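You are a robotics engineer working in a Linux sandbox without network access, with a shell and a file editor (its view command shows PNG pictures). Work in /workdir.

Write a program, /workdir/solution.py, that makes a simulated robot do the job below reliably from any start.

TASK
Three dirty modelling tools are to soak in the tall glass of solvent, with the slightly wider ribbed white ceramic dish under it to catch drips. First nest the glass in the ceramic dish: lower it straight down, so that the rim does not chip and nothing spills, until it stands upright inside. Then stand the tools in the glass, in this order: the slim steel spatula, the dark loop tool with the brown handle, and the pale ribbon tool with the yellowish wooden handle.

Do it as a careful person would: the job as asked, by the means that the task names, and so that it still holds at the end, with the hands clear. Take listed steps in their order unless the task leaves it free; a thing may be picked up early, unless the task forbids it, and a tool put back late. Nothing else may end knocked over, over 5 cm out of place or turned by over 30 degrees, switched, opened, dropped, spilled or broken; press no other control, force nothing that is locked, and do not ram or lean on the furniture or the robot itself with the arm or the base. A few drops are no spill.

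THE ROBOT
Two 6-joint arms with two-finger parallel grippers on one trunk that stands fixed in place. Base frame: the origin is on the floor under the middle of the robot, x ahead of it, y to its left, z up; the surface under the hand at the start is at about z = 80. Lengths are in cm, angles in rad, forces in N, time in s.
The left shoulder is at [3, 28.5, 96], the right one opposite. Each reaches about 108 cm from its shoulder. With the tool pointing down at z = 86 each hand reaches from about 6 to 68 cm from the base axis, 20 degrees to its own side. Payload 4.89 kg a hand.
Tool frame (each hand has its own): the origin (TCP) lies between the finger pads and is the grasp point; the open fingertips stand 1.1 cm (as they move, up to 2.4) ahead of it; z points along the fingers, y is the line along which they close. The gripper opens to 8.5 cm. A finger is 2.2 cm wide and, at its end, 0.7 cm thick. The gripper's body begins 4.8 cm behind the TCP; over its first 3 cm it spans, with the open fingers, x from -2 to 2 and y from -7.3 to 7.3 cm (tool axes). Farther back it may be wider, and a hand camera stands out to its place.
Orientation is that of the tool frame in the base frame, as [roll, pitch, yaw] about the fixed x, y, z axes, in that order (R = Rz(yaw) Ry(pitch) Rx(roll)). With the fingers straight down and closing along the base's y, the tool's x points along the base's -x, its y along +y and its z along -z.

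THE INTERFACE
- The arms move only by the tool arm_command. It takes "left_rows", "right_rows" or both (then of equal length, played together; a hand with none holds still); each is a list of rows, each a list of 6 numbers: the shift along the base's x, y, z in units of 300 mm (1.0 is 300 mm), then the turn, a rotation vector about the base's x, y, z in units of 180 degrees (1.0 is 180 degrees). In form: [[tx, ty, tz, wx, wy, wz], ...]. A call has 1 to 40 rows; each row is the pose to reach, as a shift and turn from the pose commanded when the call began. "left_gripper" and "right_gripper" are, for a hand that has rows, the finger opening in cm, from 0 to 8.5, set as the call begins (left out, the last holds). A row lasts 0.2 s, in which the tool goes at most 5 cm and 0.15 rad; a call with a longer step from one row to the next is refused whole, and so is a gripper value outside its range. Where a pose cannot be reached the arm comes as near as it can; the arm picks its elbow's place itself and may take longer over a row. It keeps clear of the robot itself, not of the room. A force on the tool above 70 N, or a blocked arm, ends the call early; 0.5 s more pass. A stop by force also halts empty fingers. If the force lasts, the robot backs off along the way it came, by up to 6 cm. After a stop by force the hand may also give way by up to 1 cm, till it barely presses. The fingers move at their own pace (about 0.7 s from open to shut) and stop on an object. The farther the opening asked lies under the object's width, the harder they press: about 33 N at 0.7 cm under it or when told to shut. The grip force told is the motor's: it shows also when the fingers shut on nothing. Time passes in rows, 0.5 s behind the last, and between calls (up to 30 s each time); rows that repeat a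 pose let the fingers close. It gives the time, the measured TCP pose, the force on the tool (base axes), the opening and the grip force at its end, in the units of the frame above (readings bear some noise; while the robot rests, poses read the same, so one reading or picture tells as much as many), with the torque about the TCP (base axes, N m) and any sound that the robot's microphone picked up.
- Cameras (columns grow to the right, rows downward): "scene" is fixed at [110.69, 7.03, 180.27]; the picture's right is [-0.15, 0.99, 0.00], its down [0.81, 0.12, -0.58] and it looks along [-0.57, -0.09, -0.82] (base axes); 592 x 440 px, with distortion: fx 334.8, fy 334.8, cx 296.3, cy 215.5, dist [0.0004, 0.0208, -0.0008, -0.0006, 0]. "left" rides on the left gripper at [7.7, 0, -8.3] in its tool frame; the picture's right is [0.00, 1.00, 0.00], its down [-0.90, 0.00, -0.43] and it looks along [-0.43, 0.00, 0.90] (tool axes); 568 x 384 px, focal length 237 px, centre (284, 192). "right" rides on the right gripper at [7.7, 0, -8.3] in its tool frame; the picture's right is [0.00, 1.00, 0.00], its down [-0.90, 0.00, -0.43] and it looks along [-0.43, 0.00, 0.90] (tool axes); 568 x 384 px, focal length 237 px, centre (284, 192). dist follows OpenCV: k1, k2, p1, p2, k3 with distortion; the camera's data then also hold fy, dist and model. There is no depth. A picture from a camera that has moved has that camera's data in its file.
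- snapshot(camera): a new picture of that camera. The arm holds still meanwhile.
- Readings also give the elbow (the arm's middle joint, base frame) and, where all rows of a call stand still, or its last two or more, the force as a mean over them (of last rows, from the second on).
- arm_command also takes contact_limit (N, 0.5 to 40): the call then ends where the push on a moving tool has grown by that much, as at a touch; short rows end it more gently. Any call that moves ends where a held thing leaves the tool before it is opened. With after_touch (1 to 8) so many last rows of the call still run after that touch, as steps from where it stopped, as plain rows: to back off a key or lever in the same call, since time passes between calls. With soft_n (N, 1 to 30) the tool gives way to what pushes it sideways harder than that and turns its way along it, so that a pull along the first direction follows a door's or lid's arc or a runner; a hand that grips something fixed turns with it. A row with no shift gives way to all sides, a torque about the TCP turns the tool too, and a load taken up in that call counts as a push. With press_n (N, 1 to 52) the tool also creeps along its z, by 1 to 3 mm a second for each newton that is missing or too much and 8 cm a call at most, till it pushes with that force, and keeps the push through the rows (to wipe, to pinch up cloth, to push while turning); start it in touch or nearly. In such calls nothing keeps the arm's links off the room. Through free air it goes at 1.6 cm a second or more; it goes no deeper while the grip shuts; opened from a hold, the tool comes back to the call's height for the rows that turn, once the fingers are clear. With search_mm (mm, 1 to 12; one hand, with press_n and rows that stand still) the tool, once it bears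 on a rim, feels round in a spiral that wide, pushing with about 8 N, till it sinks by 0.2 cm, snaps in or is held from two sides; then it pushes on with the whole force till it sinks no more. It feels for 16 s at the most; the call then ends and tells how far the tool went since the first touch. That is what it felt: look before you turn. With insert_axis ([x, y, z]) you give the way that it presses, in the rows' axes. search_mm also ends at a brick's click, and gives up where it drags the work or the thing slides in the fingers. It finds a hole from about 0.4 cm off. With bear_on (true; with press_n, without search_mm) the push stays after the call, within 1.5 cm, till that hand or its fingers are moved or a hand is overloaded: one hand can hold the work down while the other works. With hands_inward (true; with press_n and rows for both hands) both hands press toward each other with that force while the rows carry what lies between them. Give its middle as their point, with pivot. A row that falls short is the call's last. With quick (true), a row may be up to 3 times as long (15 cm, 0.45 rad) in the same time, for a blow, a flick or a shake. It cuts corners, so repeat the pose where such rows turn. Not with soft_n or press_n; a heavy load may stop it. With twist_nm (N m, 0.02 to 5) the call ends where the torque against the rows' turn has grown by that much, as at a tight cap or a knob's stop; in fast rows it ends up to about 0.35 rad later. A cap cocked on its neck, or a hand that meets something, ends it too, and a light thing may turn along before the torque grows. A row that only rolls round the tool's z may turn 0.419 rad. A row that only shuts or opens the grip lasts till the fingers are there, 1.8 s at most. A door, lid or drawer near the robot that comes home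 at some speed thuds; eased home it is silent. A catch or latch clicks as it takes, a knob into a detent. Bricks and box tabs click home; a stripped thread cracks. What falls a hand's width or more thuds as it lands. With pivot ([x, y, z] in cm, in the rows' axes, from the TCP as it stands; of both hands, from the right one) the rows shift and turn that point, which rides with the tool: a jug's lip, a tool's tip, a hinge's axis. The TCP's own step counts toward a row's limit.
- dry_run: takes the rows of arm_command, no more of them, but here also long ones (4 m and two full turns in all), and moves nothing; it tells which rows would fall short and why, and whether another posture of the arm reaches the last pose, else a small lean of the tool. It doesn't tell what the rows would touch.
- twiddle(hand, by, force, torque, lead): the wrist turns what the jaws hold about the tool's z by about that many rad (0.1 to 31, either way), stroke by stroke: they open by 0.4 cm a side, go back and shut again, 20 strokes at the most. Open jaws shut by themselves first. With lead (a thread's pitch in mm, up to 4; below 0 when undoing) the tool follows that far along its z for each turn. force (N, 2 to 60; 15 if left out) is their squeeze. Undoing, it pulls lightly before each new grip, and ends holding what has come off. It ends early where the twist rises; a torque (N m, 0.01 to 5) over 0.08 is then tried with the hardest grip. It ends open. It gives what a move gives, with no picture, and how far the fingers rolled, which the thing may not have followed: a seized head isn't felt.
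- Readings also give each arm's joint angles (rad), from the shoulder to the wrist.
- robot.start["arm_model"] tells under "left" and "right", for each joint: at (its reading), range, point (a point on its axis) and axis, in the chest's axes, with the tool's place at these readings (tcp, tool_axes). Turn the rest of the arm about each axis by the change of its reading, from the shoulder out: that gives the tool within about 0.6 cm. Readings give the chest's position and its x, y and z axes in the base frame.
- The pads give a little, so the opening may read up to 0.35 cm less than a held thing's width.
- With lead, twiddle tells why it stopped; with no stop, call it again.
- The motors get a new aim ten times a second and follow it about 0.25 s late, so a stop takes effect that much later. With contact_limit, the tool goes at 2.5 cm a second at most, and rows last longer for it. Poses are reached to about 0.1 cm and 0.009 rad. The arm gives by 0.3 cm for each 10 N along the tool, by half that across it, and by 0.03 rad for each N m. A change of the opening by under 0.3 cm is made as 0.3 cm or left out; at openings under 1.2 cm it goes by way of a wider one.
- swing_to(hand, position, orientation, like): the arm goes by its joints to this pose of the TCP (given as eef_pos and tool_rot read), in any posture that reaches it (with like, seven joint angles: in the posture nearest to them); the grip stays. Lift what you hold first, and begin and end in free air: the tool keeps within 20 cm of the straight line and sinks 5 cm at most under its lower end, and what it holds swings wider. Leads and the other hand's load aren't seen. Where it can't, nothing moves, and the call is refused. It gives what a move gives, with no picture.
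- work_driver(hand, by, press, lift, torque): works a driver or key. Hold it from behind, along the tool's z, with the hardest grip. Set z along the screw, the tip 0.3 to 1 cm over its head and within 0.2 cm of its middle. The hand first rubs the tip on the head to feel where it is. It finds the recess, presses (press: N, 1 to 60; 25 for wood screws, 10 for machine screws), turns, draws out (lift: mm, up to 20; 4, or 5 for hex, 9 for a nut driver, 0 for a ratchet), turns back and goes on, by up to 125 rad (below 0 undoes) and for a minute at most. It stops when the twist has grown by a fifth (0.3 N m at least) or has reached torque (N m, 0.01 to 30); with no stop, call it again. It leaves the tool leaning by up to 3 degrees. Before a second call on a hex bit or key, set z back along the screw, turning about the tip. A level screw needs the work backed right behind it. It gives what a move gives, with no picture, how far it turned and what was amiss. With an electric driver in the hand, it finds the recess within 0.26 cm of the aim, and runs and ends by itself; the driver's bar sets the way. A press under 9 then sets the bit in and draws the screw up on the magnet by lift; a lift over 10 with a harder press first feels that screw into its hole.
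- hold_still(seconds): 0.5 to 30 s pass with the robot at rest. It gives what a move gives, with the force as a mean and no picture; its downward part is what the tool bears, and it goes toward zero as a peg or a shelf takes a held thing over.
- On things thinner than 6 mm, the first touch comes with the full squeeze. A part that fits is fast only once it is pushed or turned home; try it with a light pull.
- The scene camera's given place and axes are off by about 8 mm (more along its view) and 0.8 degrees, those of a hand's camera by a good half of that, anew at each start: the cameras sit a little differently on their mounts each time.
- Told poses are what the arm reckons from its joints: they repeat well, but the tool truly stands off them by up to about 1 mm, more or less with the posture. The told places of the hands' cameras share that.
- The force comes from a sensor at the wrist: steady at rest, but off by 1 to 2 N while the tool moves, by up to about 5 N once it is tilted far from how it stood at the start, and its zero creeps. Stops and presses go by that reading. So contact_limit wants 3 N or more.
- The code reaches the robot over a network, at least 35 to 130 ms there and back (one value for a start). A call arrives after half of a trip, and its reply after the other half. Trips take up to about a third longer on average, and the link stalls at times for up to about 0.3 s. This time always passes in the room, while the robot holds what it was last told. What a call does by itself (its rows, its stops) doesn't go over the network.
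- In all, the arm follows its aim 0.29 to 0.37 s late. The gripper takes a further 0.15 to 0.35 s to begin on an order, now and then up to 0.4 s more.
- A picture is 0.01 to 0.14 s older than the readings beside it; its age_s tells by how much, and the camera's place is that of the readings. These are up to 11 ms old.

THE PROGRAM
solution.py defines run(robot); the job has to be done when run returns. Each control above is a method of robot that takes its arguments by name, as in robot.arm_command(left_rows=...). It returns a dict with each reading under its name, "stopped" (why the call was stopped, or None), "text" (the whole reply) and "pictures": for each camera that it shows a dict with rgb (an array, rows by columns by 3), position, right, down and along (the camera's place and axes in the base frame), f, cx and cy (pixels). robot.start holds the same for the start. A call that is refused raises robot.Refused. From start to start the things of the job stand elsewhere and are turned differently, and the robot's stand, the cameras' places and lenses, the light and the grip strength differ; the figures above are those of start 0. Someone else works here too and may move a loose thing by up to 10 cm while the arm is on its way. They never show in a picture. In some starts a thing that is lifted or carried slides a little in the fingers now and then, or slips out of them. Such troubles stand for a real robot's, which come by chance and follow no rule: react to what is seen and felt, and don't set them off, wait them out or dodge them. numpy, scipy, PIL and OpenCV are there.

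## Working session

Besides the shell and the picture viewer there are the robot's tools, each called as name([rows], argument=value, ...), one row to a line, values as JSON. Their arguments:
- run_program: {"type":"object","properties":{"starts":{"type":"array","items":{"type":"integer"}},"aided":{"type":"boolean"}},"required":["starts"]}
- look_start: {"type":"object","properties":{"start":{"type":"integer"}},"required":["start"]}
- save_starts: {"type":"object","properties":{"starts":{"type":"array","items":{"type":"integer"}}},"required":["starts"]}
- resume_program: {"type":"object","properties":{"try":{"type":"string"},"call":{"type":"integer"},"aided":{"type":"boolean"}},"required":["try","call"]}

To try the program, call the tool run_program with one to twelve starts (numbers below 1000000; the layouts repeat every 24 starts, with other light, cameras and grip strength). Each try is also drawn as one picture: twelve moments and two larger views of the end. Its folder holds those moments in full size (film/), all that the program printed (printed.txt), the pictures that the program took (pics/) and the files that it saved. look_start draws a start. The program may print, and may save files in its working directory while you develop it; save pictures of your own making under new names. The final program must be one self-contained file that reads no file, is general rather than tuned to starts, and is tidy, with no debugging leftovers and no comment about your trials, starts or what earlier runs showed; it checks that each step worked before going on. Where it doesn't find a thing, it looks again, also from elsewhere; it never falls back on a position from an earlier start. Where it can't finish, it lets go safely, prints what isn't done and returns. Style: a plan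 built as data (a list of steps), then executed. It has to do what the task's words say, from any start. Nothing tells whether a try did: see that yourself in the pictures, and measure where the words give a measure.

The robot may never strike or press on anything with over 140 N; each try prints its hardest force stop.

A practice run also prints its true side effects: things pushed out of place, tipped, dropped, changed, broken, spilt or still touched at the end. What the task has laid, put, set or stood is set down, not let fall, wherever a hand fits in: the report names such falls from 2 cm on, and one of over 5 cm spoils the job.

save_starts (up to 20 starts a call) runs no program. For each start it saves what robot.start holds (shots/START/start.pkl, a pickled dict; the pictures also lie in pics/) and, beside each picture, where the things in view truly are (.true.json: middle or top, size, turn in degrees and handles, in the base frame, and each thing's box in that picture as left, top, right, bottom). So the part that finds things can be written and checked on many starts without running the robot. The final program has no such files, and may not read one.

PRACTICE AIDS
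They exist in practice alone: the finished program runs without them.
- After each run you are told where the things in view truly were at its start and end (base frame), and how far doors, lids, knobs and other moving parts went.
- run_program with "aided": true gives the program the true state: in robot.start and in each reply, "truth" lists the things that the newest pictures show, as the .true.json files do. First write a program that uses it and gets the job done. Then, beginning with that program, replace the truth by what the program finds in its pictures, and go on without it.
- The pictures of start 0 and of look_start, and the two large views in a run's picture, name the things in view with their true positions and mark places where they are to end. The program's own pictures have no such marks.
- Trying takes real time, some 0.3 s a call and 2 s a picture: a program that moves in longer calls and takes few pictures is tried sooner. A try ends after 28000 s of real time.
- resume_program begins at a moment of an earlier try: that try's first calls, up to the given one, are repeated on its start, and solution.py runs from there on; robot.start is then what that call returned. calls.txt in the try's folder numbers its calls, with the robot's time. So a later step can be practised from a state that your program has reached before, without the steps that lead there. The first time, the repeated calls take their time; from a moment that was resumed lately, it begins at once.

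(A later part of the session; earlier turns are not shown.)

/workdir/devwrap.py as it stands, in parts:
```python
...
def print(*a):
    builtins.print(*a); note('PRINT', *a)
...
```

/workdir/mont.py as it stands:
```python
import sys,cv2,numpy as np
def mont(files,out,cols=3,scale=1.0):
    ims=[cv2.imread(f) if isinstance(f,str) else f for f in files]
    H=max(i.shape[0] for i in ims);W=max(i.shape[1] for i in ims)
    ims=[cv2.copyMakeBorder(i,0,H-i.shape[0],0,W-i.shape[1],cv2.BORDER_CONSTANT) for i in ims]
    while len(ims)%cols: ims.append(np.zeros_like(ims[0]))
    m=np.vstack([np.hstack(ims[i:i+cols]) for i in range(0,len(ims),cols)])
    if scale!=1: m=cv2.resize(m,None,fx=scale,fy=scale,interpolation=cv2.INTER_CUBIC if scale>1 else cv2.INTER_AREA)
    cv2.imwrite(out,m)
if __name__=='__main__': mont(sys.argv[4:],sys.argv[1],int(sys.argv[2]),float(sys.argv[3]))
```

```bash
cd /workdir && cat src/f_tool.py; cat lib.py; cat t13.py
```

```text
# ---------------------------------------------------------------- finding the tools

@dataclass(frozen=True)
class Finish:
    """A surface's tone and its tolerances. Yellowness fades with the light; a rare finish is not seen near by."""
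    tone: tuple
    tolerance: tuple
    fading: float = 0.0
    rare: bool = False

    def match(self, tones):
        off = tones - np.float32(self.tone)
        off[..., 2] -= self.fading * off[..., 0]
        off /= np.float32(self.tolerance)
        return 1 / (1 + 0.25 * np.einsum("...k,...k", off, off) ** 2)


@dataclass(frozen=True)
class Part:
    """A stretch of a tool, measured from its butt. With a weight below 0 it must not look like this."""
    start: float
    length: int
    radius: float
    finish: Finish
    weight: float


@dataclass(frozen=True)
class Tool:
    name: str
    length: float
    handle: float         # its length
    parts: tuple
    sure: float           # a score that no other thing reaches
    grips: tuple          # where it may be held, from the butt, best first
    lean: float           # the hand's best lean for that, in degrees
    widths: tuple         # least and greatest opening while it is held
    release: float        # the opening that lets it go
    tip_radius: float
    two_ended: bool = False
    blurred_parts: tuple = ()         # how it looks from afar, where that differs
    wire: tuple = ()                  # the corners of a flat wire loop: from the butt, off the axis
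    held_parts: tuple = ()            # its outline where it hangs from the hand, in any light

    @property
    def standing_parts(self):
        """The outline of its upper end where it stands in the glass."""
        radius = self.parts[0].radius
        return Part(0.1, 3, radius, ANY, 0.5), Part(3.1, 4, radius, ANY, 0.5), Part(-1.4, 1, radius, ANY, -0.7)


ANY = Finish((5.5, 0.2, 0.2), (9, 9, 9))
STEEL = Finish((5.8, 0.08, 0.08), (9, 0.08, 0.08), rare=True)
BROWN = Finish((5.05, 0.45, 0.115), (0.65, 0.11, 0.042), 0.05, rare=True)
BLURRED_BROWN = Finish((4.95, 0.47, 0.17), (0.5, 0.07, 0.05), rare=True)
PALE_WOOD = Finish((5.85, 0.31, 0.26), (1.0, 0.065, 0.05))
DULL_METAL = Finish((5.5, 0.22, 0.18), (1.1, 0.2, 0.1))
FERRULE = Finish((4.7, 0.35, 0.18), (0.9, 0.18, 0.1))
DARK = Finish((4.0, 0.4, 0.1), (0.9, 0.4, 0.2))

SPATULA = Tool(
    "steel spatula", 16.0, 16.0,
    (Part(0.0, 5, 0.25, STEEL, 0.3), Part(5.0, 6, 0.25, STEEL, 0.4), Part(11.0, 5, 0.25, STEEL, 0.3),
     Part(-1.2, 1, 0.25, STEEL, -0.6), Part(16.2, 1, 0.25, STEEL, -0.6)),
    sure=0.62, grips=(4.3, 5.0), lean=56, widths=(0.2, 0.9), release=1.25, tip_radius=0.45, two_ended=True,
    held_parts=(Part(6.0, 6, 0.25, ANY, 0.3), Part(12.0, 3, 0.3, ANY, 0.3), Part(14.9, 1, 0.25, ANY, 0.4),
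                Part(16.1, 1, 0.25, ANY, -0.8)))
LOOP_TOOL = Tool(
    "dark loop tool", 11.1, 7.05,
    (Part(0.05, 3, 0.42, BROWN, 0.35), Part(3.05, 4, 0.42, BROWN, 0.4), Part(7.4, 1, 0.17, DULL_METAL, 0.25),
     Part(-1.2, 1, 0.42, BROWN, -0.7), Part(9.0, 1, 0.42, BROWN, -0.7), Part(11.3, 2, 0.2, ANY, -0.4)),
    sure=0.44, grips=(1.4, 1.9), lean=66, widths=(0.35, 1.2), release=1.35, tip_radius=0.9,
    blurred_parts=(Part(0.05, 3, 0.42, BLURRED_BROWN, 0.45), Part(3.05, 4, 0.42, BLURRED_BROWN, 0.55),
                   Part(-1.2, 1, 0.42, BLURRED_BROWN, -0.7), Part(8.6, 1, 0.42, BLURRED_BROWN, -0.7)),
    held_parts=(Part(3.0, 3, 0.42, DARK, 0.35), Part(6.0, 1, 0.42, DARK, 0.45), Part(7.3, 1, 0.17, ANY, 0.2),
                Part(7.2, 1, 0.42, DARK, -0.8), Part(9.7, 2, 0.42, ANY, -0.5)),
    wire=((9.7, 0.3), (10.7, 0.85), (11.0, 0.6), (11.0, -0.6), (10.7, -0.85), (9.7, -0.3)))
RIBBON_TOOL = Tool(
    "pale ribbon tool", 15.9, 12.5,
    (Part(0.3, 7, 0.63, PALE_WOOD, 0.35), Part(7.5, 5, 0.46, PALE_WOOD, 0.3), Part(12.7, 2, 0.3, FERRULE, 0.35),
     Part(-1.1, 1, 0.6, PALE_WOOD, -0.2), Part(11.4, 1, 0.3, FERRULE, -0.6), Part(15.4, 1, 0.3, FERRULE, -0.5)),
    sure=0.53, grips=(2.0, 3.0, 4.0), lean=54, widths=(0.45, 1.7), release=1.9, tip_radius=0.4,
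    held_parts=(Part(4.5, 4, 0.6, ANY, 0.3), Part(8.5, 4, 0.45, ANY, 0.3), Part(13.6, 1, 0.3, DARK, 0.4),
                Part(14.8, 1, 0.3, DARK, -0.6), Part(16.0, 1, 0.3, ANY, -0.5)))

TONE_STEPS = np.float32([0.15, 0.03, 0.03])       # differences in tone that just catch the eye
USUAL_LIGHT, DEEP_SHADE = 5.8, 4.6
TOP_CELL = 0.2


def across(radius):
    """Where to sample across a rod: the ground near by, its flank, three places on it, and so on out."""
    half = np.array([0.5 * radius, radius + 0.25, radius + 1.1])
    return np.r_[-half[::-1], 0.0, half]


def rod_evidence(tones, finish):
    """How much seven tones taken across a rod (first axis) look like one, from 0 to 1."""
    left, on, right = tones[1], (tones[2] + tones[3] + tones[4]) / 3, tones[5]
    offset, span = (on - left) / TONE_STEPS, (right - left) / TONE_STEPS
    share = np.clip(np.einsum("...k,...k", offset, span) / (np.einsum("...k,...k", span, span) + 1e-3), 0, 1)
    offset -= share[..., None] * span
    contrast = np.einsum("...k,...k", offset, offset) ** 0.75
    evidence = contrast / (contrast + 2.0)
    if not finish.rare:
        return evidence * finish.match(on)
    alike = [finish.match(tone) for tone in (tones[0], *tones[2:5], tones[6])]
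    return (evidence * (alike[1] + 2 * alike[2] + alike[3]) / 4
            * (1 - np.maximum(alike[0], alike[4]) + 0.55 * np.minimum(alike[0], alike[4])))


def tool_score(parts, evidences):
    score = 1.0
    for part, evidence in zip(parts, evidences):
        score = score * ((evidence + 0.02) ** part.weight if part.weight > 0 else 1 + part.weight * evidence)
    return score


@dataclass(frozen=True)
class Rod:
    """Where a tool is: its butt, the direction from there to its tip, and how well that was seen."""
    tool: Tool
    butt: np.ndarray
    axis: np.ndarray
    score: float = 0.0

    def at(self, distance):
        return self.butt + np.multiply.outer(distance, self.axis)

    @property
    def middle(self):
        return self.at(self.tool.length / 2)

    @property
    def tip(self):
        return self.at(self.tool.length)

    def reversed(self):
        """The tool the other way round, with its handle where it was."""
        return replace(self, butt=self.at(self.tool.handle), axis=-self.axis)

    def carried(self, p, R):
        """From a hand's frame into the room."""
        return replace(self, butt=p + R @ self.butt, axis=R @ self.axis)

    def seen_from(self, p, R):
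        """From the room into a hand's frame."""
        return replace(self, butt=(self.butt - p) @ R, axis=self.axis @ R)

    def balls(self, count=16):
        stations = np.linspace(0.3, self.tool.length - self.tool.tip_radius, count)
        solid = [part for part in self.tool.parts if part.weight > 0]
        radii = np.interp(stations, [part.start + part.length / 2 for part in solid], [part.radius for part in solid])
        return np.column_stack([self.at(stations), np.r_[radii[:-1], self.tool.tip_radius]])


def rod_scores(pictures, tool, butts, axes, parts=()):
    """How well the pictures show the tool (or these parts for it) at each of these places, from 0 to 1."""
    parts = parts or tool.parts
    sums, counts = np.zeros((2, len(parts), len(butts)))
    for picture in pictures:
        sides = unit(np.cross(axes, butts + axes * tool.length / 2 - picture.position))[:, None, None]
        for index, part in enumerate(parts):
            stations = part.start + np.arange(part.length)[:, None] + [0.17, 0.5, 0.83]
            line = butts[:, None, None] + stations[..., None] * axes[:, None, None]
            tones, seen = picture.sample(picture.tones, line + np.multiply.outer(across(part.radius), sides))
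            tones = tones.mean(axis=3)
            seen = seen[1:-1].all(axis=(0, 3)) & (tones[..., 0].max(axis=0) > DEEP_SHADE)
            weights = np.where(seen, 1.0, 0.25)
            evidence = np.where(seen, rod_evidence(tones, part.finish), 0.15)
            sums[index] += np.sum(weights * evidence, axis=1)
            counts[index] += weights.sum(axis=1)
    return tool_score(parts, sums / counts)


def fit_rod(pictures, rod, side, pivot, steps, parts=()):
    """Refine a rod. The steps: along it, toward side, across both, and turns about pivot toward the last two."""
    frame = aimed(rod.axis, side).T[[2, 0, 1]]

    def places(x):
        axes = unit(rod.axis + x[:, 3:] @ frame[1:])
        return rod.at(pivot) + x[:, :3] @ frame - pivot * axes, axes

    def score(x):
        return rod_scores(pictures, rod.tool, *places(x), parts)

    best = climb(score, np.zeros(5), steps)[None]
    butts, axes = places(best)
    return Rod(rod.tool, butts[0], axes[0], float(score(best)[0]))


def laid_on(bench, rod):
    """The rod, given from above, resting on the ground under it."""
    stations = np.linspace(0, rod.tool.length, 16)
    slope, level = np.polyfit(stations, bench.height(rod.at(stations)), 1)
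    return replace(rod, butt=np.r_[rod.butt[:2], level + 0.35], axis=unit(np.r_[unit(rod.axis[:2]), slope]))


def top_view(pictures, bench, low, high):
    """The pictures blended into one view from straight above, and the place of each of its cells."""
    grid = level_grid(low, high, TOP_CELL)
    grid[..., 2] = bench.height(grid) + 0.35
    total, weights = np.zeros(grid.shape, np.float32), np.zeros(grid.shape[:2], np.float32)
    for picture in pictures:
        tones, seen = picture.sample(picture.tones, grid)
        coarse = grid[2::5, 2::5]
        offsets = picture.position - coarse
        sharpness = bench.in_sight(picture.position, coarse) * (offsets[..., 2] / np.sum(offsets ** 2, axis=-1)) ** 4
        weight = cv2.resize(np.float32(1e6 * sharpness), seen.shape[::-1]) * seen
        weight *= cv2.blur(np.float32(weight > 0), (15, 15)) ** 4
        lit = np.float32(seen & (tones[..., 0] > DEEP_SHADE))
        tones[..., 0] -= cv2.blur((tones[..., 0] - USUAL_LIGHT) * lit, (61, 61)) / (cv2.blur(lit, (61, 61)) + 0.2)
        total += tones * weight[..., None]
        weights += weight
    roughness = cv2.morphologyEx(np.float32(grid[..., 2]), cv2.MORPH_GRADIENT, np.ones((7, 7)))
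    usable = (weights > 1e-3) & (roughness < 1.8) & bench.covers(grid)
    return np.where(usable[..., None], total / (weights[..., None] + 1e-9), np.nan).astype(np.float32), grid


def distinct(rods, count):
    """The best rods, without those that repeat a better one."""
    kept = []
    for rod in sorted(rods, key=lambda rod: -rod.score):
        if all(np.linalg.norm(rod.at(3.5) - better.at(3.5)) > 3 and np.linalg.norm(rod.middle - better.middle) > 3
               for better in kept):
            kept.append(rod)
    return kept[:count]


def shifted(image, right, down):
    """The image as seen so many cm farther right and down."""
    return cv2.warpAffine(image, np.float32([[1, 0, -right / TOP_CELL], [0, 1, -down / TOP_CELL]]), image.shape[1::-1])


def lying_candidates(view, grid, tool, count, blurred):
    """The likeliest places of the tool in a top view, best first."""
    parts = blurred and tool.blurred_parts or tool.parts
    middle, found = np.array(view.shape[1::-1]) / 2, []
    for azimuth in np.radians(np.arange(0, 180, 2.5)):
        axes = np.column_stack([heading(azimuth)[1::-1], heading(azimuth + np.pi / 2)[1::-1]])
        size = np.int32(2 * middle @ np.abs(axes))
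        to_view = np.column_stack([axes, middle - axes @ size / 2])
        turned = cv2.warpAffine(view, to_view, size, flags=cv2.INTER_LINEAR | cv2.WARP_INVERSE_MAP,
                                borderValue=(np.nan,) * 3)
        turned = cv2.filter2D(turned, -1, np.full((1, round(1 / TOP_CELL)), TOP_CELL))
        pieces = {key: np.nan_to_num(rod_evidence([shifted(turned, 0, w) for w in across(key[0])], key[1]))
                  for key in {(part.radius, part.finish) for part in parts}}
        for way in (1,) if tool.two_ended else (1, -1):
            score = tool_score(parts, [
                shifted(cv2.blur(pieces[part.radius, part.finish], (round(part.length / TOP_CELL) - 4, 1)),
                        way * (part.start + part.length / 2), 0) for part in parts])
            for _ in range(count):
                _, best, _, (column, row) = cv2.minMaxLoc(score)
                cv2.circle(score, (column, row), round(3 / TOP_CELL), 0, -1)
                butt = grid[0, 0] + TOP_CELL * np.r_[(to_view @ [column, row, 1])[::-1], 0]
                found.append(Rod(tool, butt, way * heading(azimuth), best))
    return distinct(found, count)


def supported(bench, tool, butts, axes):
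    """How believable it is that the tool rests there, neither sunk into the ground nor floating, from 0 to 1."""
    points = butts[:, None] + np.linspace(0, tool.length, 6)[:, None] * axes[:, None]
    ground = bench.height(points[:, :, None] + 3.0 * SPOKES[::6])
    sunk = (ground.min(axis=-1) - points[..., 2]).max(axis=-1)
    afloat = (points[..., 2] - ground.max(axis=-1)).min(axis=-1) - 0.9
    return 1 / (1 + np.maximum(0, np.maximum(sunk, afloat)) ** 2)


def in_depth(pictures, bench, picture, rod):
    """Slide a rod's ends along one picture's rays to where all the pictures agree best."""
    heights = np.arange(TABLE_Z + 0.3, TABLE_Z + 9.5, 0.3)
    butts, tips = (picture.on_level(picture.project(end), z.ravel())
                   for end, z in zip((rod.butt, rod.tip), np.meshgrid(heights, heights)))
    axes = unit(tips - butts)
    butts = (butts + tips - axes * rod.tool.length) / 2
    scores = rod_scores(pictures, rod.tool, butts, axes) * supported(bench, rod.tool, butts, axes)
    best = np.argmax(scores - 0.1 * np.abs(axes[:, 2]))
    return Rod(rod.tool, butts[best], axes[best], scores[best])


def spotted(pictures, bench, tool, centre, reach):
    """Likely places of a tool round centre, on the table or on what stands there, each seen in one picture."""
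    low, high = centre[:2] - reach, centre[:2] + reach
    ground = bench.height(level_grid(low, high, 1.0))
    raised = ground > TABLE_Z + 3
    levels = [np.median(ground[part]) + 0.4 for part in (raised, ~raised) if part.mean() > 0.03]
    rods = []
    for picture, level in itertools.product(pictures, levels):
        grid = level_grid(low, high, TOP_CELL, level)
        tones, seen = picture.sample(picture.tones, grid)
        tones[~seen] = np.nan
        blurred = np.linalg.norm(picture.position - centre) > 30
        rods += [in_depth(pictures, bench, picture, rod) for rod in lying_candidates(tones, grid, tool, 2, blurred)]
    return rods


def wire_score(pictures, rod):
    """How well the pictures show the tool's wire loop at the rod's tip, however it is rolled, from 0 to 1."""
    frame, corners = aimed(rod.axis, UP).T, np.array(rod.tool.wire)
    starts, ends = corners[:-1:2], corners[1::2]
    marks = starts + np.linspace(0, 1, 5)[:, None, None] * (ends - starts)

    def score(x):
        spread = np.cos(x[:, 3:]) * frame[1] + np.sin(x[:, 3:]) * frame[0]
        planes = np.stack(np.broadcast_arrays(rod.axis, spread), axis=1)[:, None]
        points = (rod.butt + x[:, :3] @ frame)[:, None, None] + marks @ planes
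        total = 0
        for picture in pictures:
            flanks = 0.22 * unit(np.cross((ends - starts) @ planes, points - picture.position))
            tones, seen = picture.sample(picture.tones, np.array([points - flanks, points, points + flanks]))
            left, on, right = tones[..., 0]
            ridge = np.maximum(on - np.maximum(left, right), np.minimum(left, right) - on)
            total = total + (np.tanh(np.maximum(ridge, 0) / 0.12) * seen.all(axis=0)).mean(axis=1)
        return np.prod(total / len(pictures) + 0.02, axis=1) ** (1 / len(starts))

    return float(score(climb(score, np.zeros(4), (0.1, 0.1, 0.12, 0.12))[None])[0])


def refined(pictures, rod):
    """The rod fitted in all its freedoms, whichever way round suits the pictures better."""
    def fit(start):
        found = fit_rod(pictures, start, np.cross(UP, start.axis), 4.0, (0.25, 0.15, 0.2, 0.025, 0.035))
        return replace(found, score=found.score * (0.5 + wire_score(pictures, found))) if rod.tool.wire else found

    rod = fit(rod)
    return rod if rod.tool.two_ended else max(rod, fit(rod.reversed()), key=lambda option: option.score)


def standing_in(pictures, rim, tools):
    """The places of these tools in the glass, each with its tip on the floor and its shaft by the wall."""
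    depth = GLASS.height - GLASS.floor
    tips = level_grid((-2.4, -2.4), (2.5, 2.5), 0.6, -depth).reshape(-1, 3)
    tips = tips[np.linalg.norm(tips[:, :2], axis=1) < GLASS_BORE - 0.3]
    found = {}
    for tool in sorted(tools, key=lambda tool: -tool.parts[0].radius):
        rests = (GLASS_BORE - tool.parts[0].radius) * SPOKES + UP * min(0.0, tool.length - 0.3 - depth)
        axes = unit(tips[:, None] - rests).reshape(-1, 3)
        butts = rim + np.repeat(tips, len(rests), axis=0) - tool.length * axes
        scores = rod_scores(pictures, tool, butts, axes, tool.standing_parts)
        for rod in found.values():
            apart = np.linalg.norm(np.cross((butts + np.multiply.outer([1, 5], axes)) - rod.butt, rod.axis), axis=-1)
            scores *= apart.mean(axis=0) > rod.tool.parts[0].radius + tool.parts[0].radius
        best = np.argmax(scores)
        found[tool] = fit_rod(pictures, Rod(tool, butts[best], axes[best]), heading(0), 2.0,
                              (0.15, 0.1, 0.1, 0.015, 0.015), tool.standing_parts)
    return found


def in_fingers(pictures, held, grip, p, R):
    """A held rod (in the hand's frame) as the pictures show it, in case it has slid or swung in the fingers."""
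    slides, swings = (part.reshape(-1, 1) for part in np.meshgrid(np.arange(-2, 2.1, 0.2), np.arange(-1.3, 0.4, 0.02)))
    axes = turn(swings * [0, 1, 0]) @ held.axis
    butts = held.at(grip) + (slides - grip) * axes
    scores = rod_scores(pictures, held.tool, p + butts @ R.T, axes @ R.T, held.tool.held_parts)
    best = np.argmax(scores * (0.75 + 0.25 / (1 + slides ** 2 + (swings / 0.1) ** 2)).ravel())
    rod = Rod(held.tool, butts[best], axes[best]).carried(p, R)
    return fit_rod(pictures, rod, R[:, 1], grip, (0, 0.05, 0, 0.01, 0), held.tool.held_parts).seen_from(p, R)
import glob,pickle
for _f in sorted(glob.glob('/workdir/src/*.py')): exec(compile(open(_f).read(),_f,'exec'))
np.set_printoptions(precision=2,suppress=True,linewidth=170)
def load(s): return pickle.load(open(f'/workdir/shots/{s}/start.pkl','rb'))
class FakeRobot:
    class Refused(Exception): pass
    def __init__(s,st): s.start=st
def robot_balls(arms,now):
    out=[]
    for h in HANDS:
        w=now[h+'_grip_width']
        c,r=arms[h].balls(np.array(now[h+'_joint angles'])[Arm.JOINTS],np.vstack([finger_balls(w),gripper_balls(w)])); out.append(np.column_stack([c[0],r]))
    return np.vstack(out)
def loadrun(path):
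    L=pickle.load(open(path+'/log.pkl','rb')); st=load(0); arms={h:Arm(st,h) for h in HANDS}; mounts={h:Camera() for h in HANDS}
    P=[]
    for e in L:
        if e['cam']=='scene': continue
        p=Picture(mounts[e['cam']],e['pic'],robot_balls(arms,e['now'])); p.hand=e['cam']; p.tag=e['tag']; p.truth={t['name']:t for t in e.get('truth') or []}; p.now=e['now']; P.append(p)
    return P,mounts
RUNS=['runs/005_start0']+['runs/006_start%d'%i for i in range(1,9)]
def bgr(p): return np.uint8(p.rgb[...,::-1]).copy()
from mont import mont
def getrun(run):
    P,m=loadrun(run); M=pickle.load(open('mounts.pkl','rb'))
    if run not in M:
        calibrate([p for p in P if p.tag=='survey'],list(m.values())); M[run]={h:v.mount.copy() for h,v in m.items()}; pickle.dump(M,open('mounts.pkl','wb'))
    for h in m: m[h].mount[:]=M[run][h]
    balance_colours([p for p in P if p.tag=='survey'],list(m.values()))
    for p in P: p.free=p.clear_of(p.robot_balls,0.3)
    return P
def truth0(run):
    s=int(run.split('start')[1])%24; d={}
    import json
    for c in ('left','right','scene'):
        for t in json.load(open(f'shots/{s}/pics/000_{c}.true.json'))['things']: d[t['name']]=t
    return d
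def topview(cloud,k=4,lo=(10,-70),hi=(120,70)):
    n=((hi[0]-lo[0])*2,(hi[1]-lo[1])*2); H=np.full(n,np.nan); ij=np.int32((cloud[:,:2]-lo)*2); ok=(ij>=0).all(1)&(ij<n).all(1)
    o=np.argsort(cloud[ok,2]); H[tuple(ij[ok][o].T)]=cloud[ok,2][o]
    return colour(H,k)
def colour(H,k):
    v=np.uint8(np.interp(np.nan_to_num(H),[79,81,85,88,112],[0,40,80,190,255])); im=cv2.applyColorMap(v,cv2.COLORMAP_TURBO); im[np.isnan(H)]=255
    return cv2.resize(im,None,fx=k/2,fy=k/2,interpolation=cv2.INTER_NEAREST)
SURV=['runs/011_start%d'%i for i in (0,1,11,12,13,14)]
import os
def getcloud(run,P):
    f=run+'/cloud.npy'
    if not os.path.exists(f): np.save(f,surface_points([p for p in P if p.tag=='survey']))
    return np.load(f)
def getbench(run,P):
    T=truth0(run); return Bench(getcloud(run,P),[np.array(T[n]['centre']) for n in('tall glass','spirit dish')])

def true_rod(run,name):
    sg,z0,sl,half={'steel spatula':(-1,85.78,0,7.85),'dark loop tool':(1,87.0,0,5.65),'pale ribbon tool':(1,86.65,-0.105,8.0)}[name]
    t=truth0(run)[name]; u=unit(heading(np.radians(t['yaw']+(1.0 if sg>0 else 0)))*sg+UP*sl); return np.array([*t['centre'][:2],z0])-half*u,u
def showtones(v):
    s=np.exp(np.clip(v[...,0],2,7)); g=(s*(1-v[...,1]+v[...,2]))/3; return np.uint8(np.clip(np.stack([g-v[...,2]*s,g,g+v[...,1]*s],-1),0,255))
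def getlog(run,which=None):
    """pictures of a devwrap run, and its bench"""
    L=pickle.load(open(run+'/log.pkl','rb')); st=load(0); arms={h:Arm(st,h) for h in HANDS}; cams={h:Camera() for h in HANDS}
    for h,m in pickle.load(open(run+'/mounts.pkl','rb')).items(): cams[h].mount[:]=m
    P=[]
    for e in L:
        d=dict(e['pic']); d['rgb']=cv2.imdecode(d['rgb'],cv2.IMREAD_UNCHANGED)
        p=Picture(cams[e['cam']],d,robot_balls(arms,e['now'])); p.hand=e['cam']; p.tag=e['tag']; p.truth={t['name']:t for t in e.get('truth') or []}; p.now=e['now']; P.append(p)
    balance_colours([p for p in P if p.tag=='survey'],list(cams.values()))
    b=Bench.__new__(Bench); b.__dict__=pickle.load(open(run+'/bench.pkl','rb')); b.free=b.free.astype(np.float32)
    return P,b
TOOLS={'steel spatula':SPATULA,'dark loop tool':LOOP_TOOL,'pale ribbon tool':RIBBON_TOOL}
COLL=['runs/014_start%d'%i for i in (2,3,5,9,12,14)]
def strip(p,butt,axis,length,k=20,w=2.5,m=2.5):
    side=unit(np.cross(axis,butt+axis*length/2-p.position))
    s,t=np.meshgrid(np.arange(-m,length+m,1/k),np.arange(-w,w,1/k))
    v,seen=p.sample(p.rgb/p.camera.cast.astype(np.float32),butt+s[...,None]*axis+t[...,None]*side)
    return np.uint8(np.clip(v[...,::-1],0,255)*(0.5+0.5*seen[...,None]))
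def parts_of(pics,rod,coloured=()):
    global tool_score
    keep=tool_score; out=[]
    def spy(parts,ev): out.append(np.array(ev)[:,0]); return keep(parts,ev)
    tool_score=spy
    try: s=rod_scores(pics,rod.tool,rod.butt[None],rod.axis[None],coloured)[0]
    finally: tool_score=keep
    return round(s,2),out[0]
import copyreg
def cached(run):
    f=run+'/P.pkl'
    if not os.path.exists(f):
        P,b=getlog(run)
        pickle.dump([(dict(p.__dict__,camera=None,rgb=np.uint8(p.rgb),grey=None),p.camera.cast) for p in P],open(f,'wb'))
    P=[]
    for d,cast in pickle.load(open(f,'rb')):
        p=Picture.__new__(Picture); p.__dict__=d; p.camera=Camera(); p.camera.cast=cast; p.rgb=np.float32(p.rgb); p.grey=p.rgb@np.float32([.3,.5,.2]); P.append(p)
    b=Bench.__new__(Bench); b.__dict__=pickle.load(open(run+'/bench.pkl','rb')); b.free=b.free.astype(np.float32)
    return P,b
from lib import *
import time,json
def mkroom(run):
    b=Bench.__new__(Bench); b.__dict__=pickle.load(open(run+'/bench.pkl','rb')); b.free=b.free.astype(np.float32)
    st=load(0); job=Job(FakeRobot(st)); job.room.bench=b; job.body.now=dict(st)
    return job
def setq(job,hand,q,w=None):
    a=np.zeros(7); a[Arm.JOINTS]=q; job.body.now[hand+'_joint angles']=a
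    p,R=job.body.arms[hand].poses(q); job.body.now[hand+'_eef_pos']=p[0]; job.body.now[hand+'_tool_rot']=Rotation.from_matrix(R[0]).as_euler('xyz')
    if w is not None: job.body.now[hand+'_grip_width']=w
if __name__=='__main__':
    job=mkroom('runs/015_start1'); room=job.room
    room.rims[GLASS]=np.array([27.1,18.6,95.7]); room.rims[DISH]=np.array([27.1,18.6,84.6])
    held=Rod(SPATULA,np.array([-3.41,0,-1.16]),unit([9.68,0,12.74]))
    for hand in HANDS:
        for h in HANDS: setq(job,h,job.parked[h],0.53 if h==hand else 8.5)
        az=np.radians(np.arange(0,360,15)); R=holding(held,-UP,np.array([heading(a) for a in az]))
        for z in (82.1,98.7):
            p=np.array([27.1,18.6,z])-R@held.tip
            q,ok=job.body.arms[hand].solve(p,R)
            _,s=room.reach(hand,p,R,hand_balls(1.25,1.5),list(room.rims),job.parked[other(hand)])
            print(hand,z,np.round(s,0))
```

```bash
cd /workdir && ls runs | tail -12 && ls runs/016_start4 && sed -n 125,140p runs/016_start4/calls.txt | cut -c1-600 && grep -n "fell short" -B12 runs/016_start4/log.txt | cut -c1-220 | head -70
```

```text
014_start12
014_start14
014_start2
014_start3
014_start5
014_start9
015_start0
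015_start1
016_start11
016_start14
016_start19
016_start4
P.pkl
bench.pkl
calls.txt
film
film.png
log.pkl
log.txt
mounts.pkl
pics
printed.txt
solution.py
125 290.0 s snapshot
126 293.4 s arm_command
127 293.4 s snapshot
128 295.4 s arm_command
129 298.5 s arm_command
130 301.0 s arm_command
131 303.1 s arm_command
132 309.4 s arm_command
133 315.8 s arm_command
134 317.7 s arm_command
135 323.2 s arm_command
136 325.0 s arm_command
137 328.4 s arm_command
138 332.5 s arm_command
139 335.0 s arm_command
140 337.1 s arm_command
86-  293  438     pic 52 call 127 left pick_up [59.72  7.43 90.63]
87-  293  438    fit_rod  -> Rod(steel  butt [59.94  9.46 85.92] tip [58.8 -6.5 85.8] 0.75) 
88-  295  440    feel  -> False (array([ 0.02,  0.03, -0.02]), [0.0, -0.1, 0.5], 2.74)
89-  298  443    feel  -> True (array([0.04, 0.04, 1.09]), [-0.5, -0.3, 0.9], 2.74)
90-  301  448    grip  -> 0.52 
91-  301  448   pick_up  -> Rod(steel  butt [-3.36  0.   -1.22] tip [ 6.19  0.   11.62] 0.75) 
92-  303  451    plan_insertion  -> Ins(az 45 tilt 29 least -0.21) 
93-  303  451    plan_laying  -> ([38.55  6.55 82.22], [..]) 
94-  325  482    plan_laying  -> ([38.55  6.55 82.22], [..]) 
95-  332  493    feel  -> True (array([ 0.02, -0.03,  2.34]), [-1.8, -1.4, 0.6], 0.52)
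96-  335  495    grip  -> 2.66 
97-  337  496   lay_down  -> None 
98:  337  496 PRINT Trying to stand the steel spatula in the glass: the arm fell short of its aim.
--
112-  378  545     pic 57 call 153 left pick_up [38.79  6.93 85.29]
113-  378  545    fit_rod  -> Rod(steel  butt [40.39  8.53 80.76] tip [29.13 -2.83 80.41] 0.43) 
114-  380  546    feel  -> False (array([-0.04, -0.03,  0.04]), [-2.1, -0.9, 0.0], 2.74)
115-  383  549    feel  -> True (array([ 0.04, -0.03,  0.79]), [-1.9, -1.1, 0.2], 2.77)
116-  386  552    grip  -> 0.55 
117-  386  552   pick_up  -> Rod(steel  butt [-3.1   0.   -1.47] tip [ 6.25  0.   11.52] 0.43) 
118-  388  555    plan_insertion  -> Ins(az 29 tilt 28 least -0.20) 
119-  388  555    plan_laying  -> ([38.53  6.53 81.91], [..]) 
120-  407  582    plan_laying  -> ([38.53  6.53 81.91], [..]) 
121-  414  594    feel  -> True (array([ 0.04, -0.01,  2.31]), [-2.0, -1.0, 2.3], 0.55)
122-  417  596    grip  -> 2.66 
123-  419  598   lay_down  -> None 
124:  419  598 PRINT Trying to stand the steel spatula in the glass: the arm fell short of its aim.
--
138-  460  645     pic 62 call 179 left pick_up [39.06  7.1  85.17]
139-  460  645    fit_rod  -> Rod(steel  butt [40.69  8.75 80.51] tip [29.35 -2.53 80.37] 0.42) 
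140-  462  647    feel  -> False (array([-0.02, -0.05,  0.01]), [-1.9, -0.7, 0.2], 2.74)
141-  465  650    feel  -> True (array([0.01, 0.  , 1.  ]), [-1.6, -1.0, 0.9], 2.74)
142-  468  655    grip  -> 0.55 
143-  468  655   pick_up  -> Rod(steel  butt [-3.31  0.   -1.3 ] tip [ 6.24  0.   11.54] 0.42) 
144-  470  658    plan_insertion  -> Ins(az 30 tilt 29 least -0.16) 
145-  470  658    plan_laying  -> ([38.53  6.53 82.13], [..]) 
146-  488  686    plan_laying  -> ([38.53  6.53 82.13], [..]) 
147-  496  697    feel  -> True (array([0.06, 0.03, 2.35]), [-1.5, -1.5, 0.5], 0.55)
148-  499  700    grip  -> 2.66 
149-  501  701   lay_down  -> None 
150:  501  701 PRINT Trying to stand the steel spatula in the glass: the arm fell short of its aim.
--
191-  632  858     pic 78 call 235 left pick_up [38.8   7.22 85.18]
192-  632  858    fit_rod  -> Rod(steel  butt [40.51  9.09 80.5 ] tip [29.51 -2.52 80.41] 0.43) 
193-  634  859    feel  -> False (array([ 0.02, -0.01,  0.01]), [-1.9, -1.5, 0.2], 2.74)
194-  637  862    feel  -> True (array([0.03, 0.04, 0.97]), [-2.3, -0.9, 0.9], 2.77)
195-  639  865    grip  -> 0.52 
196-  639  865   pick_up  -> Rod(steel  butt [-3.26  0.   -1.29] tip [ 6.2   0.   11.61] 0.43) 
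197-  641  868    plan_insertion  -> Ins(az 45 tilt 28 least -0.23) 
198-  641  868    plan_laying  -> ([38.56  6.56 82.12], [..]) 
199-  660  895    plan_laying  -> ([38.56  6.56 82.12], [..]) 
200-  668  905    feel  -> True (array([0.02, 0.  , 2.34]), [-1.9, -1.8, 1.0], 0.52)
201-  670  907    grip  -> 2.66 
202-  672  909   lay_down  -> None 
203:  672  909 PRINT Trying to stand the steel spatula in the glass: the arm fell short of its aim.
```

```bash
cd /workdir && cat t21.py t22.py; cat runs/016_start11/log.txt | cut -c1-200 | head -60
```

```text
from t13 import *
for run in ('runs/015_start0','runs/014_start14'):
  job=mkroom(run); room=job.room; T=truth0(run); d=T['spirit dish']['centre']
  room.rims[GLASS]=np.array([*d[:2],95.7]); room.rims[DISH]=np.array([*d[:2],84.6])
  for h in HANDS: setq(job,h,job.parked[h],8.5)
  rods=[Rod(tool,*true_rod(run,name)) for name,tool in TOOLS.items()]
  rods+=[Rod(SPATULA,np.array([52.5,-11.5,80.3]),heading(np.pi/2)),Rod(LOOP_TOOL,np.array([d[0]+5.2,d[1]-5,80.4]),heading(np.pi/2)),Rod(RIBBON_TOOL,np.array([38,-15.,80.6]),heading(0)),Rod(RIBBON_TOOL,np.array([52,-15.,80.6]),heading(np.pi))]
  for rod in rods:
    t=time.time()
    try:
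        g=plan_grasp(room,rod,job.parked,[]); print(rod.tool.name[:5],g.hand,g.rod.butt,g.grip,np.degrees([g.lean,g.twist]),g.makeshift,'%.1fs'%(time.time()-t),end=' ')
        held=g.held(*g.pose); p,R=plan_laying(room,g.hand,held,job.parked); r=held.carried(p,R); print('lay',r.butt,r.tip,'%.1fs'%(time.time()-t))
    except Failed as e: print(e)
from t13 import *
import sys
ims=[]
for run in sys.argv[1:]:
    job=mkroom(run); b=job.room.bench
    solid=b.free<0.1; H=b.LOW[2]+b.CELL*(solid.shape[2]-np.argmax(solid[...,::-1],axis=2))
    dy=truth0(run)['steel spatula']['centre'][1]+13.8; j=int((-35+dy+75)*2)
    im=colour(H[90:200,j:j+110],6)
    side=np.uint8(255*~solid[90:200,j:j+110].any(axis=1).T[::-1]); side2=np.uint8(255*~solid[90:200,j:j+110].any(axis=0).T[::-1])
    ims.append(np.vstack([im]+[cv2.cvtColor(cv2.resize(s,None,fx=3,fy=3,interpolation=cv2.INTER_NEAREST),cv2.COLOR_GRAY2BGR) for s in (side,side2)]))
cv2.imwrite('v/a.png',np.hstack(ims))
   74  129   fit_rim ['glass'] -> ([26.78 -8.77 94.9 ], 0.90) 
   74  139   fit_rim ['dish'] -> ([ 44.17 -10.07  84.6 ], 0.67) 
  108  204     pic 30 call 65 right locate [ 44.7  -24.27  98.38]
  108  204     fit_rim ['dish'] -> ([ 44.21 -10.03  84.6 ], 0.83) 
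  108  204    sight ['dish'] -> True (array([ 44.21, -10.03,  84.6 ]), 'TRUE [44.3, -10.1, 82.3] yaw -74.0 tilt 0 z [80.0, 84.6]')
  111  209     pic 31 call 67 right locate [ 32.66 -18.75 110.88]
  111  209     fit_rim ['glass'] -> ([26.84 -8.8  94.9 ], 0.92) 
  111  209    sight ['glass'] -> True (array([26.84, -8.8 , 94.9 ]), 'TRUE [26.8, -8.7, 87.5] yaw 108.0 tilt 0 z [80.0, 95.0]')
  111  210   plan_glass  -> GP(right 7.0 az -105 -105) 
  129  229     pic 32 call 72 left take_glass [ 17.17  -0.3  106.54]
  129  229     fit_rim ['glass'] -> ([26.67 -8.73 94.9 ], 0.95) 
  129  229    sight ['glass'] -> True (array([26.67, -8.73, 94.9 ]), 'TRUE [26.8, -8.7, 87.5] yaw 108.0 tilt 0 z [80.0, 95.0]')
  131  231    feel  -> False (array([ 0.07,  0.01, -0.06]), [2.7, -1.2, 2.1], 8.51)
  131  232     pic 33 call 74 left take_glass [ 17.17  -0.31 106.54]
  131  232     fit_rim ['glass'] -> ([26.68 -8.74 94.9 ], 0.92) 
  131  232    sight ['glass'] -> True (array([26.68, -8.74, 94.9 ]), 'TRUE [26.8, -8.7, 87.5] yaw 108.0 tilt 0 z [80.0, 95.0]')
  134  234    feel  -> False (array([ 0.02, -0.06, -0.05]), [2.4, -1.4, 2.1], 8.51)
  134  235     pic 34 call 76 left take_glass [ 17.17  -0.3  106.54]
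  134  235     fit_rim ['glass'] -> ([26.71 -8.71 94.9 ], 0.95) 
  134  235    sight ['glass'] -> True (array([26.71, -8.71, 94.9 ]), 'TRUE [26.8, -8.7, 87.5] yaw 108.0 tilt 0 z [80.0, 95.0]')
  137  238    grip  -> 6.12 
  139  242   feel  -> True (array([0.01, 0.  , 0.46]), [2.7, -1.7, 2.5], 6.12)
  142  244   grip  -> 8.51 
  144  247 PRINT Trying to nest the glass in the dish: the left camera finds no clear view.
  156  259     pic 35 call 84 right locate [44.23  4.89 97.5 ]
  156  259     fit_rim ['dish'] -> ([ 44.35 -10.02  84.6 ], 0.79) 
  156  259    sight ['dish'] -> True (array([ 44.35, -10.02,  84.6 ]), 'TRUE [44.3, -10.1, 82.3] yaw -74.0 tilt 0 z [80.0, 84.6]')
  159  263     pic 36 call 86 right locate [ 30.89   4.84 108.62]
  159  263     fit_rim ['glass'] -> ([26.88 -8.75 94.9 ], 0.91) 
  159  263    sight ['glass'] -> True (array([26.88, -8.75, 94.9 ]), 'TRUE [26.8, -8.7, 87.5] yaw 108.0 tilt 0 z [80.0, 95.0]')
  159  264   plan_glass  -> GP(right 7.0 az -105 -105) 
  178  283     pic 37 call 91 left take_glass [ 17.15  -0.19 106.5 ]
  178  283     fit_rim ['glass'] -> ([26.65 -8.74 94.9 ], 0.95) 
  178  283    sight ['glass'] -> True (array([26.65, -8.74, 94.9 ]), 'TRUE [26.8, -8.7, 87.5] yaw 108.0 tilt 0 z [80.0, 95.0]')
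  180  285    feel  -> False (array([ 0.09,  0.03, -0.02]), [2.4, -0.9, 2.0], 8.51)
  180  285     pic 38 call 93 left take_glass [ 17.16  -0.2  106.5 ]
  180  285     fit_rim ['glass'] -> ([26.65 -8.73 94.9 ], 0.92) 
  180  285    sight ['glass'] -> True (array([26.65, -8.73, 94.9 ]), 'TRUE [26.8, -8.7, 87.5] yaw 108.0 tilt 0 z [80.0, 95.0]')
  183  288    feel  -> False (array([-0.05, -0.05, -0.02]), [2.6, -1.1, 2.1], 8.51)
  183  289     pic 39 call 95 left take_glass [ 17.16  -0.2  106.5 ]
  183  289     fit_rim ['glass'] -> ([26.68 -8.73 94.9 ], 0.96) 
  183  289    sight ['glass'] -> True (array([26.68, -8.73, 94.9 ]), 'TRUE [26.8, -8.7, 87.5] yaw 108.0 tilt 0 z [80.0, 95.0]')
  186  292    grip  -> 6.12 
  188  296   feel  -> True (array([0.01, 0.  , 0.48]), [2.7, -1.4, 2.2], 6.12)
  191  298   grip  -> 8.51 
  193  301 PRINT Trying to nest the glass in the dish: the left camera finds no clear view.
  205  314     pic 40 call 103 right locate [44.42  4.95 97.52]
  205  314     fit_rim ['dish'] -> ([ 44.32 -10.07  84.6 ], 0.80) 
  205  314    sight ['dish'] -> True (array([ 44.32, -10.07,  84.6 ]), 'TRUE [44.3, -10.1, 82.3] yaw -74.0 tilt 0 z [80.0, 84.6]')
  208  318     pic 41 call 105 right locate [ 30.74   4.81 108.6 ]
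  208  318     fit_rim ['glass'] -> ([26.78 -8.79 94.9 ], 0.91) 
  208  318    sight ['glass'] -> True (array([26.78, -8.79, 94.9 ]), 'TRUE [26.7, -8.7, 87.5] yaw 107.0 tilt 0 z [80.0, 95.0]')
  208  319   plan_glass  -> GP(right 7.0 az -105 -105) 
  228  340     pic 42 call 110 left take_glass [ 17.07  -0.25 106.49]
  228  340     fit_rim ['glass'] -> ([26.53 -8.7  94.9 ], 0.96) 
  228  340    sight ['glass'] -> True (array([26.53, -8.7 , 94.9 ]), 'TRUE [26.7, -8.7, 87.5] yaw 107.0 tilt 0 z [80.0, 95.0]')
  230  342    feel  -> False (array([-0.01, -0.02,  0.05]), [1.7, -1.3, 2.3], 8.51)
  230  342     pic 43 call 112 left take_glass [ 17.06  -0.26 106.49]
  230  342     fit_rim ['glass'] -> ([26.55 -8.72 94.9 ], 0.94) 
  230  342    sight ['glass'] -> True (array([26.55, -8.72, 94.9 ]), 'TRUE [26.7, -8.7, 87.5] yaw 107.0 tilt 0 z [80.0, 95.0]')
```

```bash
cd /workdir && cat > solution.py <<'E'
def run(robot):
    print(robot.start["text"])
E
```

```text
(no output)
```

resume_program(try="016_start4", call=134, aided=true)

```text
start 4: the program ran to its end; ended at 318 s after 0 calls; force stops 0; side effects: steel spatula is still touched; picture: runs/017_start4/film.png
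truly, at the start (base frame, cm): tall glass middle [24.8, -22.3, 87.5], turned -38.0 degrees; spirit dish middle [23.2, 5.1, 82.3], turned -6.0 degrees; steel spatula middle [59.5, 1.2, 85.8], turned -95.0 degrees; dark loop tool middle [92.4, 24.7, 86.8], turned -69.0 degrees; pale ribbon tool middle [93.6, 16.0, 86.4], turned -43.0 degrees; long-nosed pliers middle [64.3, 30.8, 87.1], turned -121.0 degrees; pliers arm middle [67.6, 31.7, 87.1], turned to 0.0 degrees (shut 0.0, open 32.0); clay dog model middle [79.6, 10.7, 97.8], turned -67.0 degrees; bamboo board middle [73.8, 25.2, 86.0], turned -69.0 degrees; purple clay shaper middle [64.0, 1.4, 85.8], turned -107.0 degrees; clay nugget middle [66.2, -5.5, 86.0]; clay twist middle [73.5, 2.2, 87.2]
truly, at the end (base frame, cm): tall glass middle [23.1, 5.2, 88.3], turned -38.0 degrees; spirit dish middle [23.2, 5.1, 82.3], turned -6.0 degrees; steel spatula middle [35.0, 3.0, 84.1], turned -135.0 degrees; dark loop tool middle [92.4, 24.7, 86.8], turned -69.0 degrees; pale ribbon tool middle [93.6, 16.0, 86.4], turned -43.0 degrees; middle bench drawer middle [42.1, 10.0, 66.3], slid to 0.0 (shut 0.0, open 36.0); purple clay shaper middle [64.0, 1.4, 85.8], turned -107.0 degrees; clay nugget middle [66.2, -5.6, 86.0]; clay twist middle [73.5, 2.2, 87.2]; long-nosed pliers middle [64.3, 30.8, 87.1], turned -121.0 degrees; pliers arm middle [67.5, 31.7, 87.1], turned to 0.0 degrees (shut 0.0, open 32.0); bamboo board middle [73.8, 25.2, 86.0], turned -69.0 degrees; clay dog model middle [79.6, 10.7, 97.8], turned -67.0 degrees
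truly, parts that move: pliers arm turns from 0 (shut) to 32 (open) degrees: 0 at the start, 0 to 0 on the way, 0 at the end; calipers leg turns from -10 (shut) to 70 (open) degrees: 0 at the start, 0 to 0 on the way, 0 at the end; plywood turntable turns from 0 (shut) to 360 (open) degrees: 0 at the start, 0 to 0 on the way, 0 at the end; middle bench drawer slides from 0 (shut) to 360 (open) mm: 0 at the start, 0 to 0 on the way, 0 at the end
t: 317.7
left_eef_pos: [38.55, 6.55, 86.19]
left_tool_rot: [-3.138, -0.932, -2.358]
left_ft_force: [-2.1, -1.0, -0.7]
left_torque: [0.07, -0.17, 0.07]
left_grip_width: 0.52
left_grip_force: 30.2
left_joint angles: [0.173, 0.361, 0.0, 2.044, 1.749, 0.852, 0.705]
left_elbow: [20.7, 38.7, 135.81]
right_eef_pos: [14.18, 6.29, 108.91]
right_tool_rot: [2.721, -0.564, 0.316]
right_ft_force: [1.0, 2.1, 0.6]
right_torque: [-0.16, 0.17, -0.21]
right_grip_width: 8.51
right_grip_force: 0.0
right_joint angles: [1.435, 0.11, 0.0, 1.684, 1.597, 2.236, -1.831]
right_elbow: [5.88, -37.31, 138.2]
right hand out of reach, approached as far as the arm can: row 6 (row 6: the arm would meet the robot's body; short by 1.9 cm and 0.07 rad)
right joints allow a turn about the tool's z of: [4.887, -1.222]
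chest position: [-0.01, 0.01, 96.0]
chest axes: [[1.0, 0.0, 0.0], [0.0, 1.0, 0.0], [0.0, 0.0, 1.0]]
```

```bash
cd /workdir && python -c "
import cv2
im=cv2.imread('shots/4/pics/000_scene.png'); print(im.shape)
cv2.imwrite('v/a.png',cv2.resize(im[0:260,130:470],None,fx=3,fy=3,interpolation=cv2.INTER_CUBIC))"; ls runs/017_start4/film
```

```text
(440, 592, 3)
00_0s.png
01_14s.png
02_37s.png
03_50s.png
04_68s.png
05_108s.png
06_133s.png
07_155s.png
08_196s.png
09_235s.png
10_287s.png
11_318s.png
```

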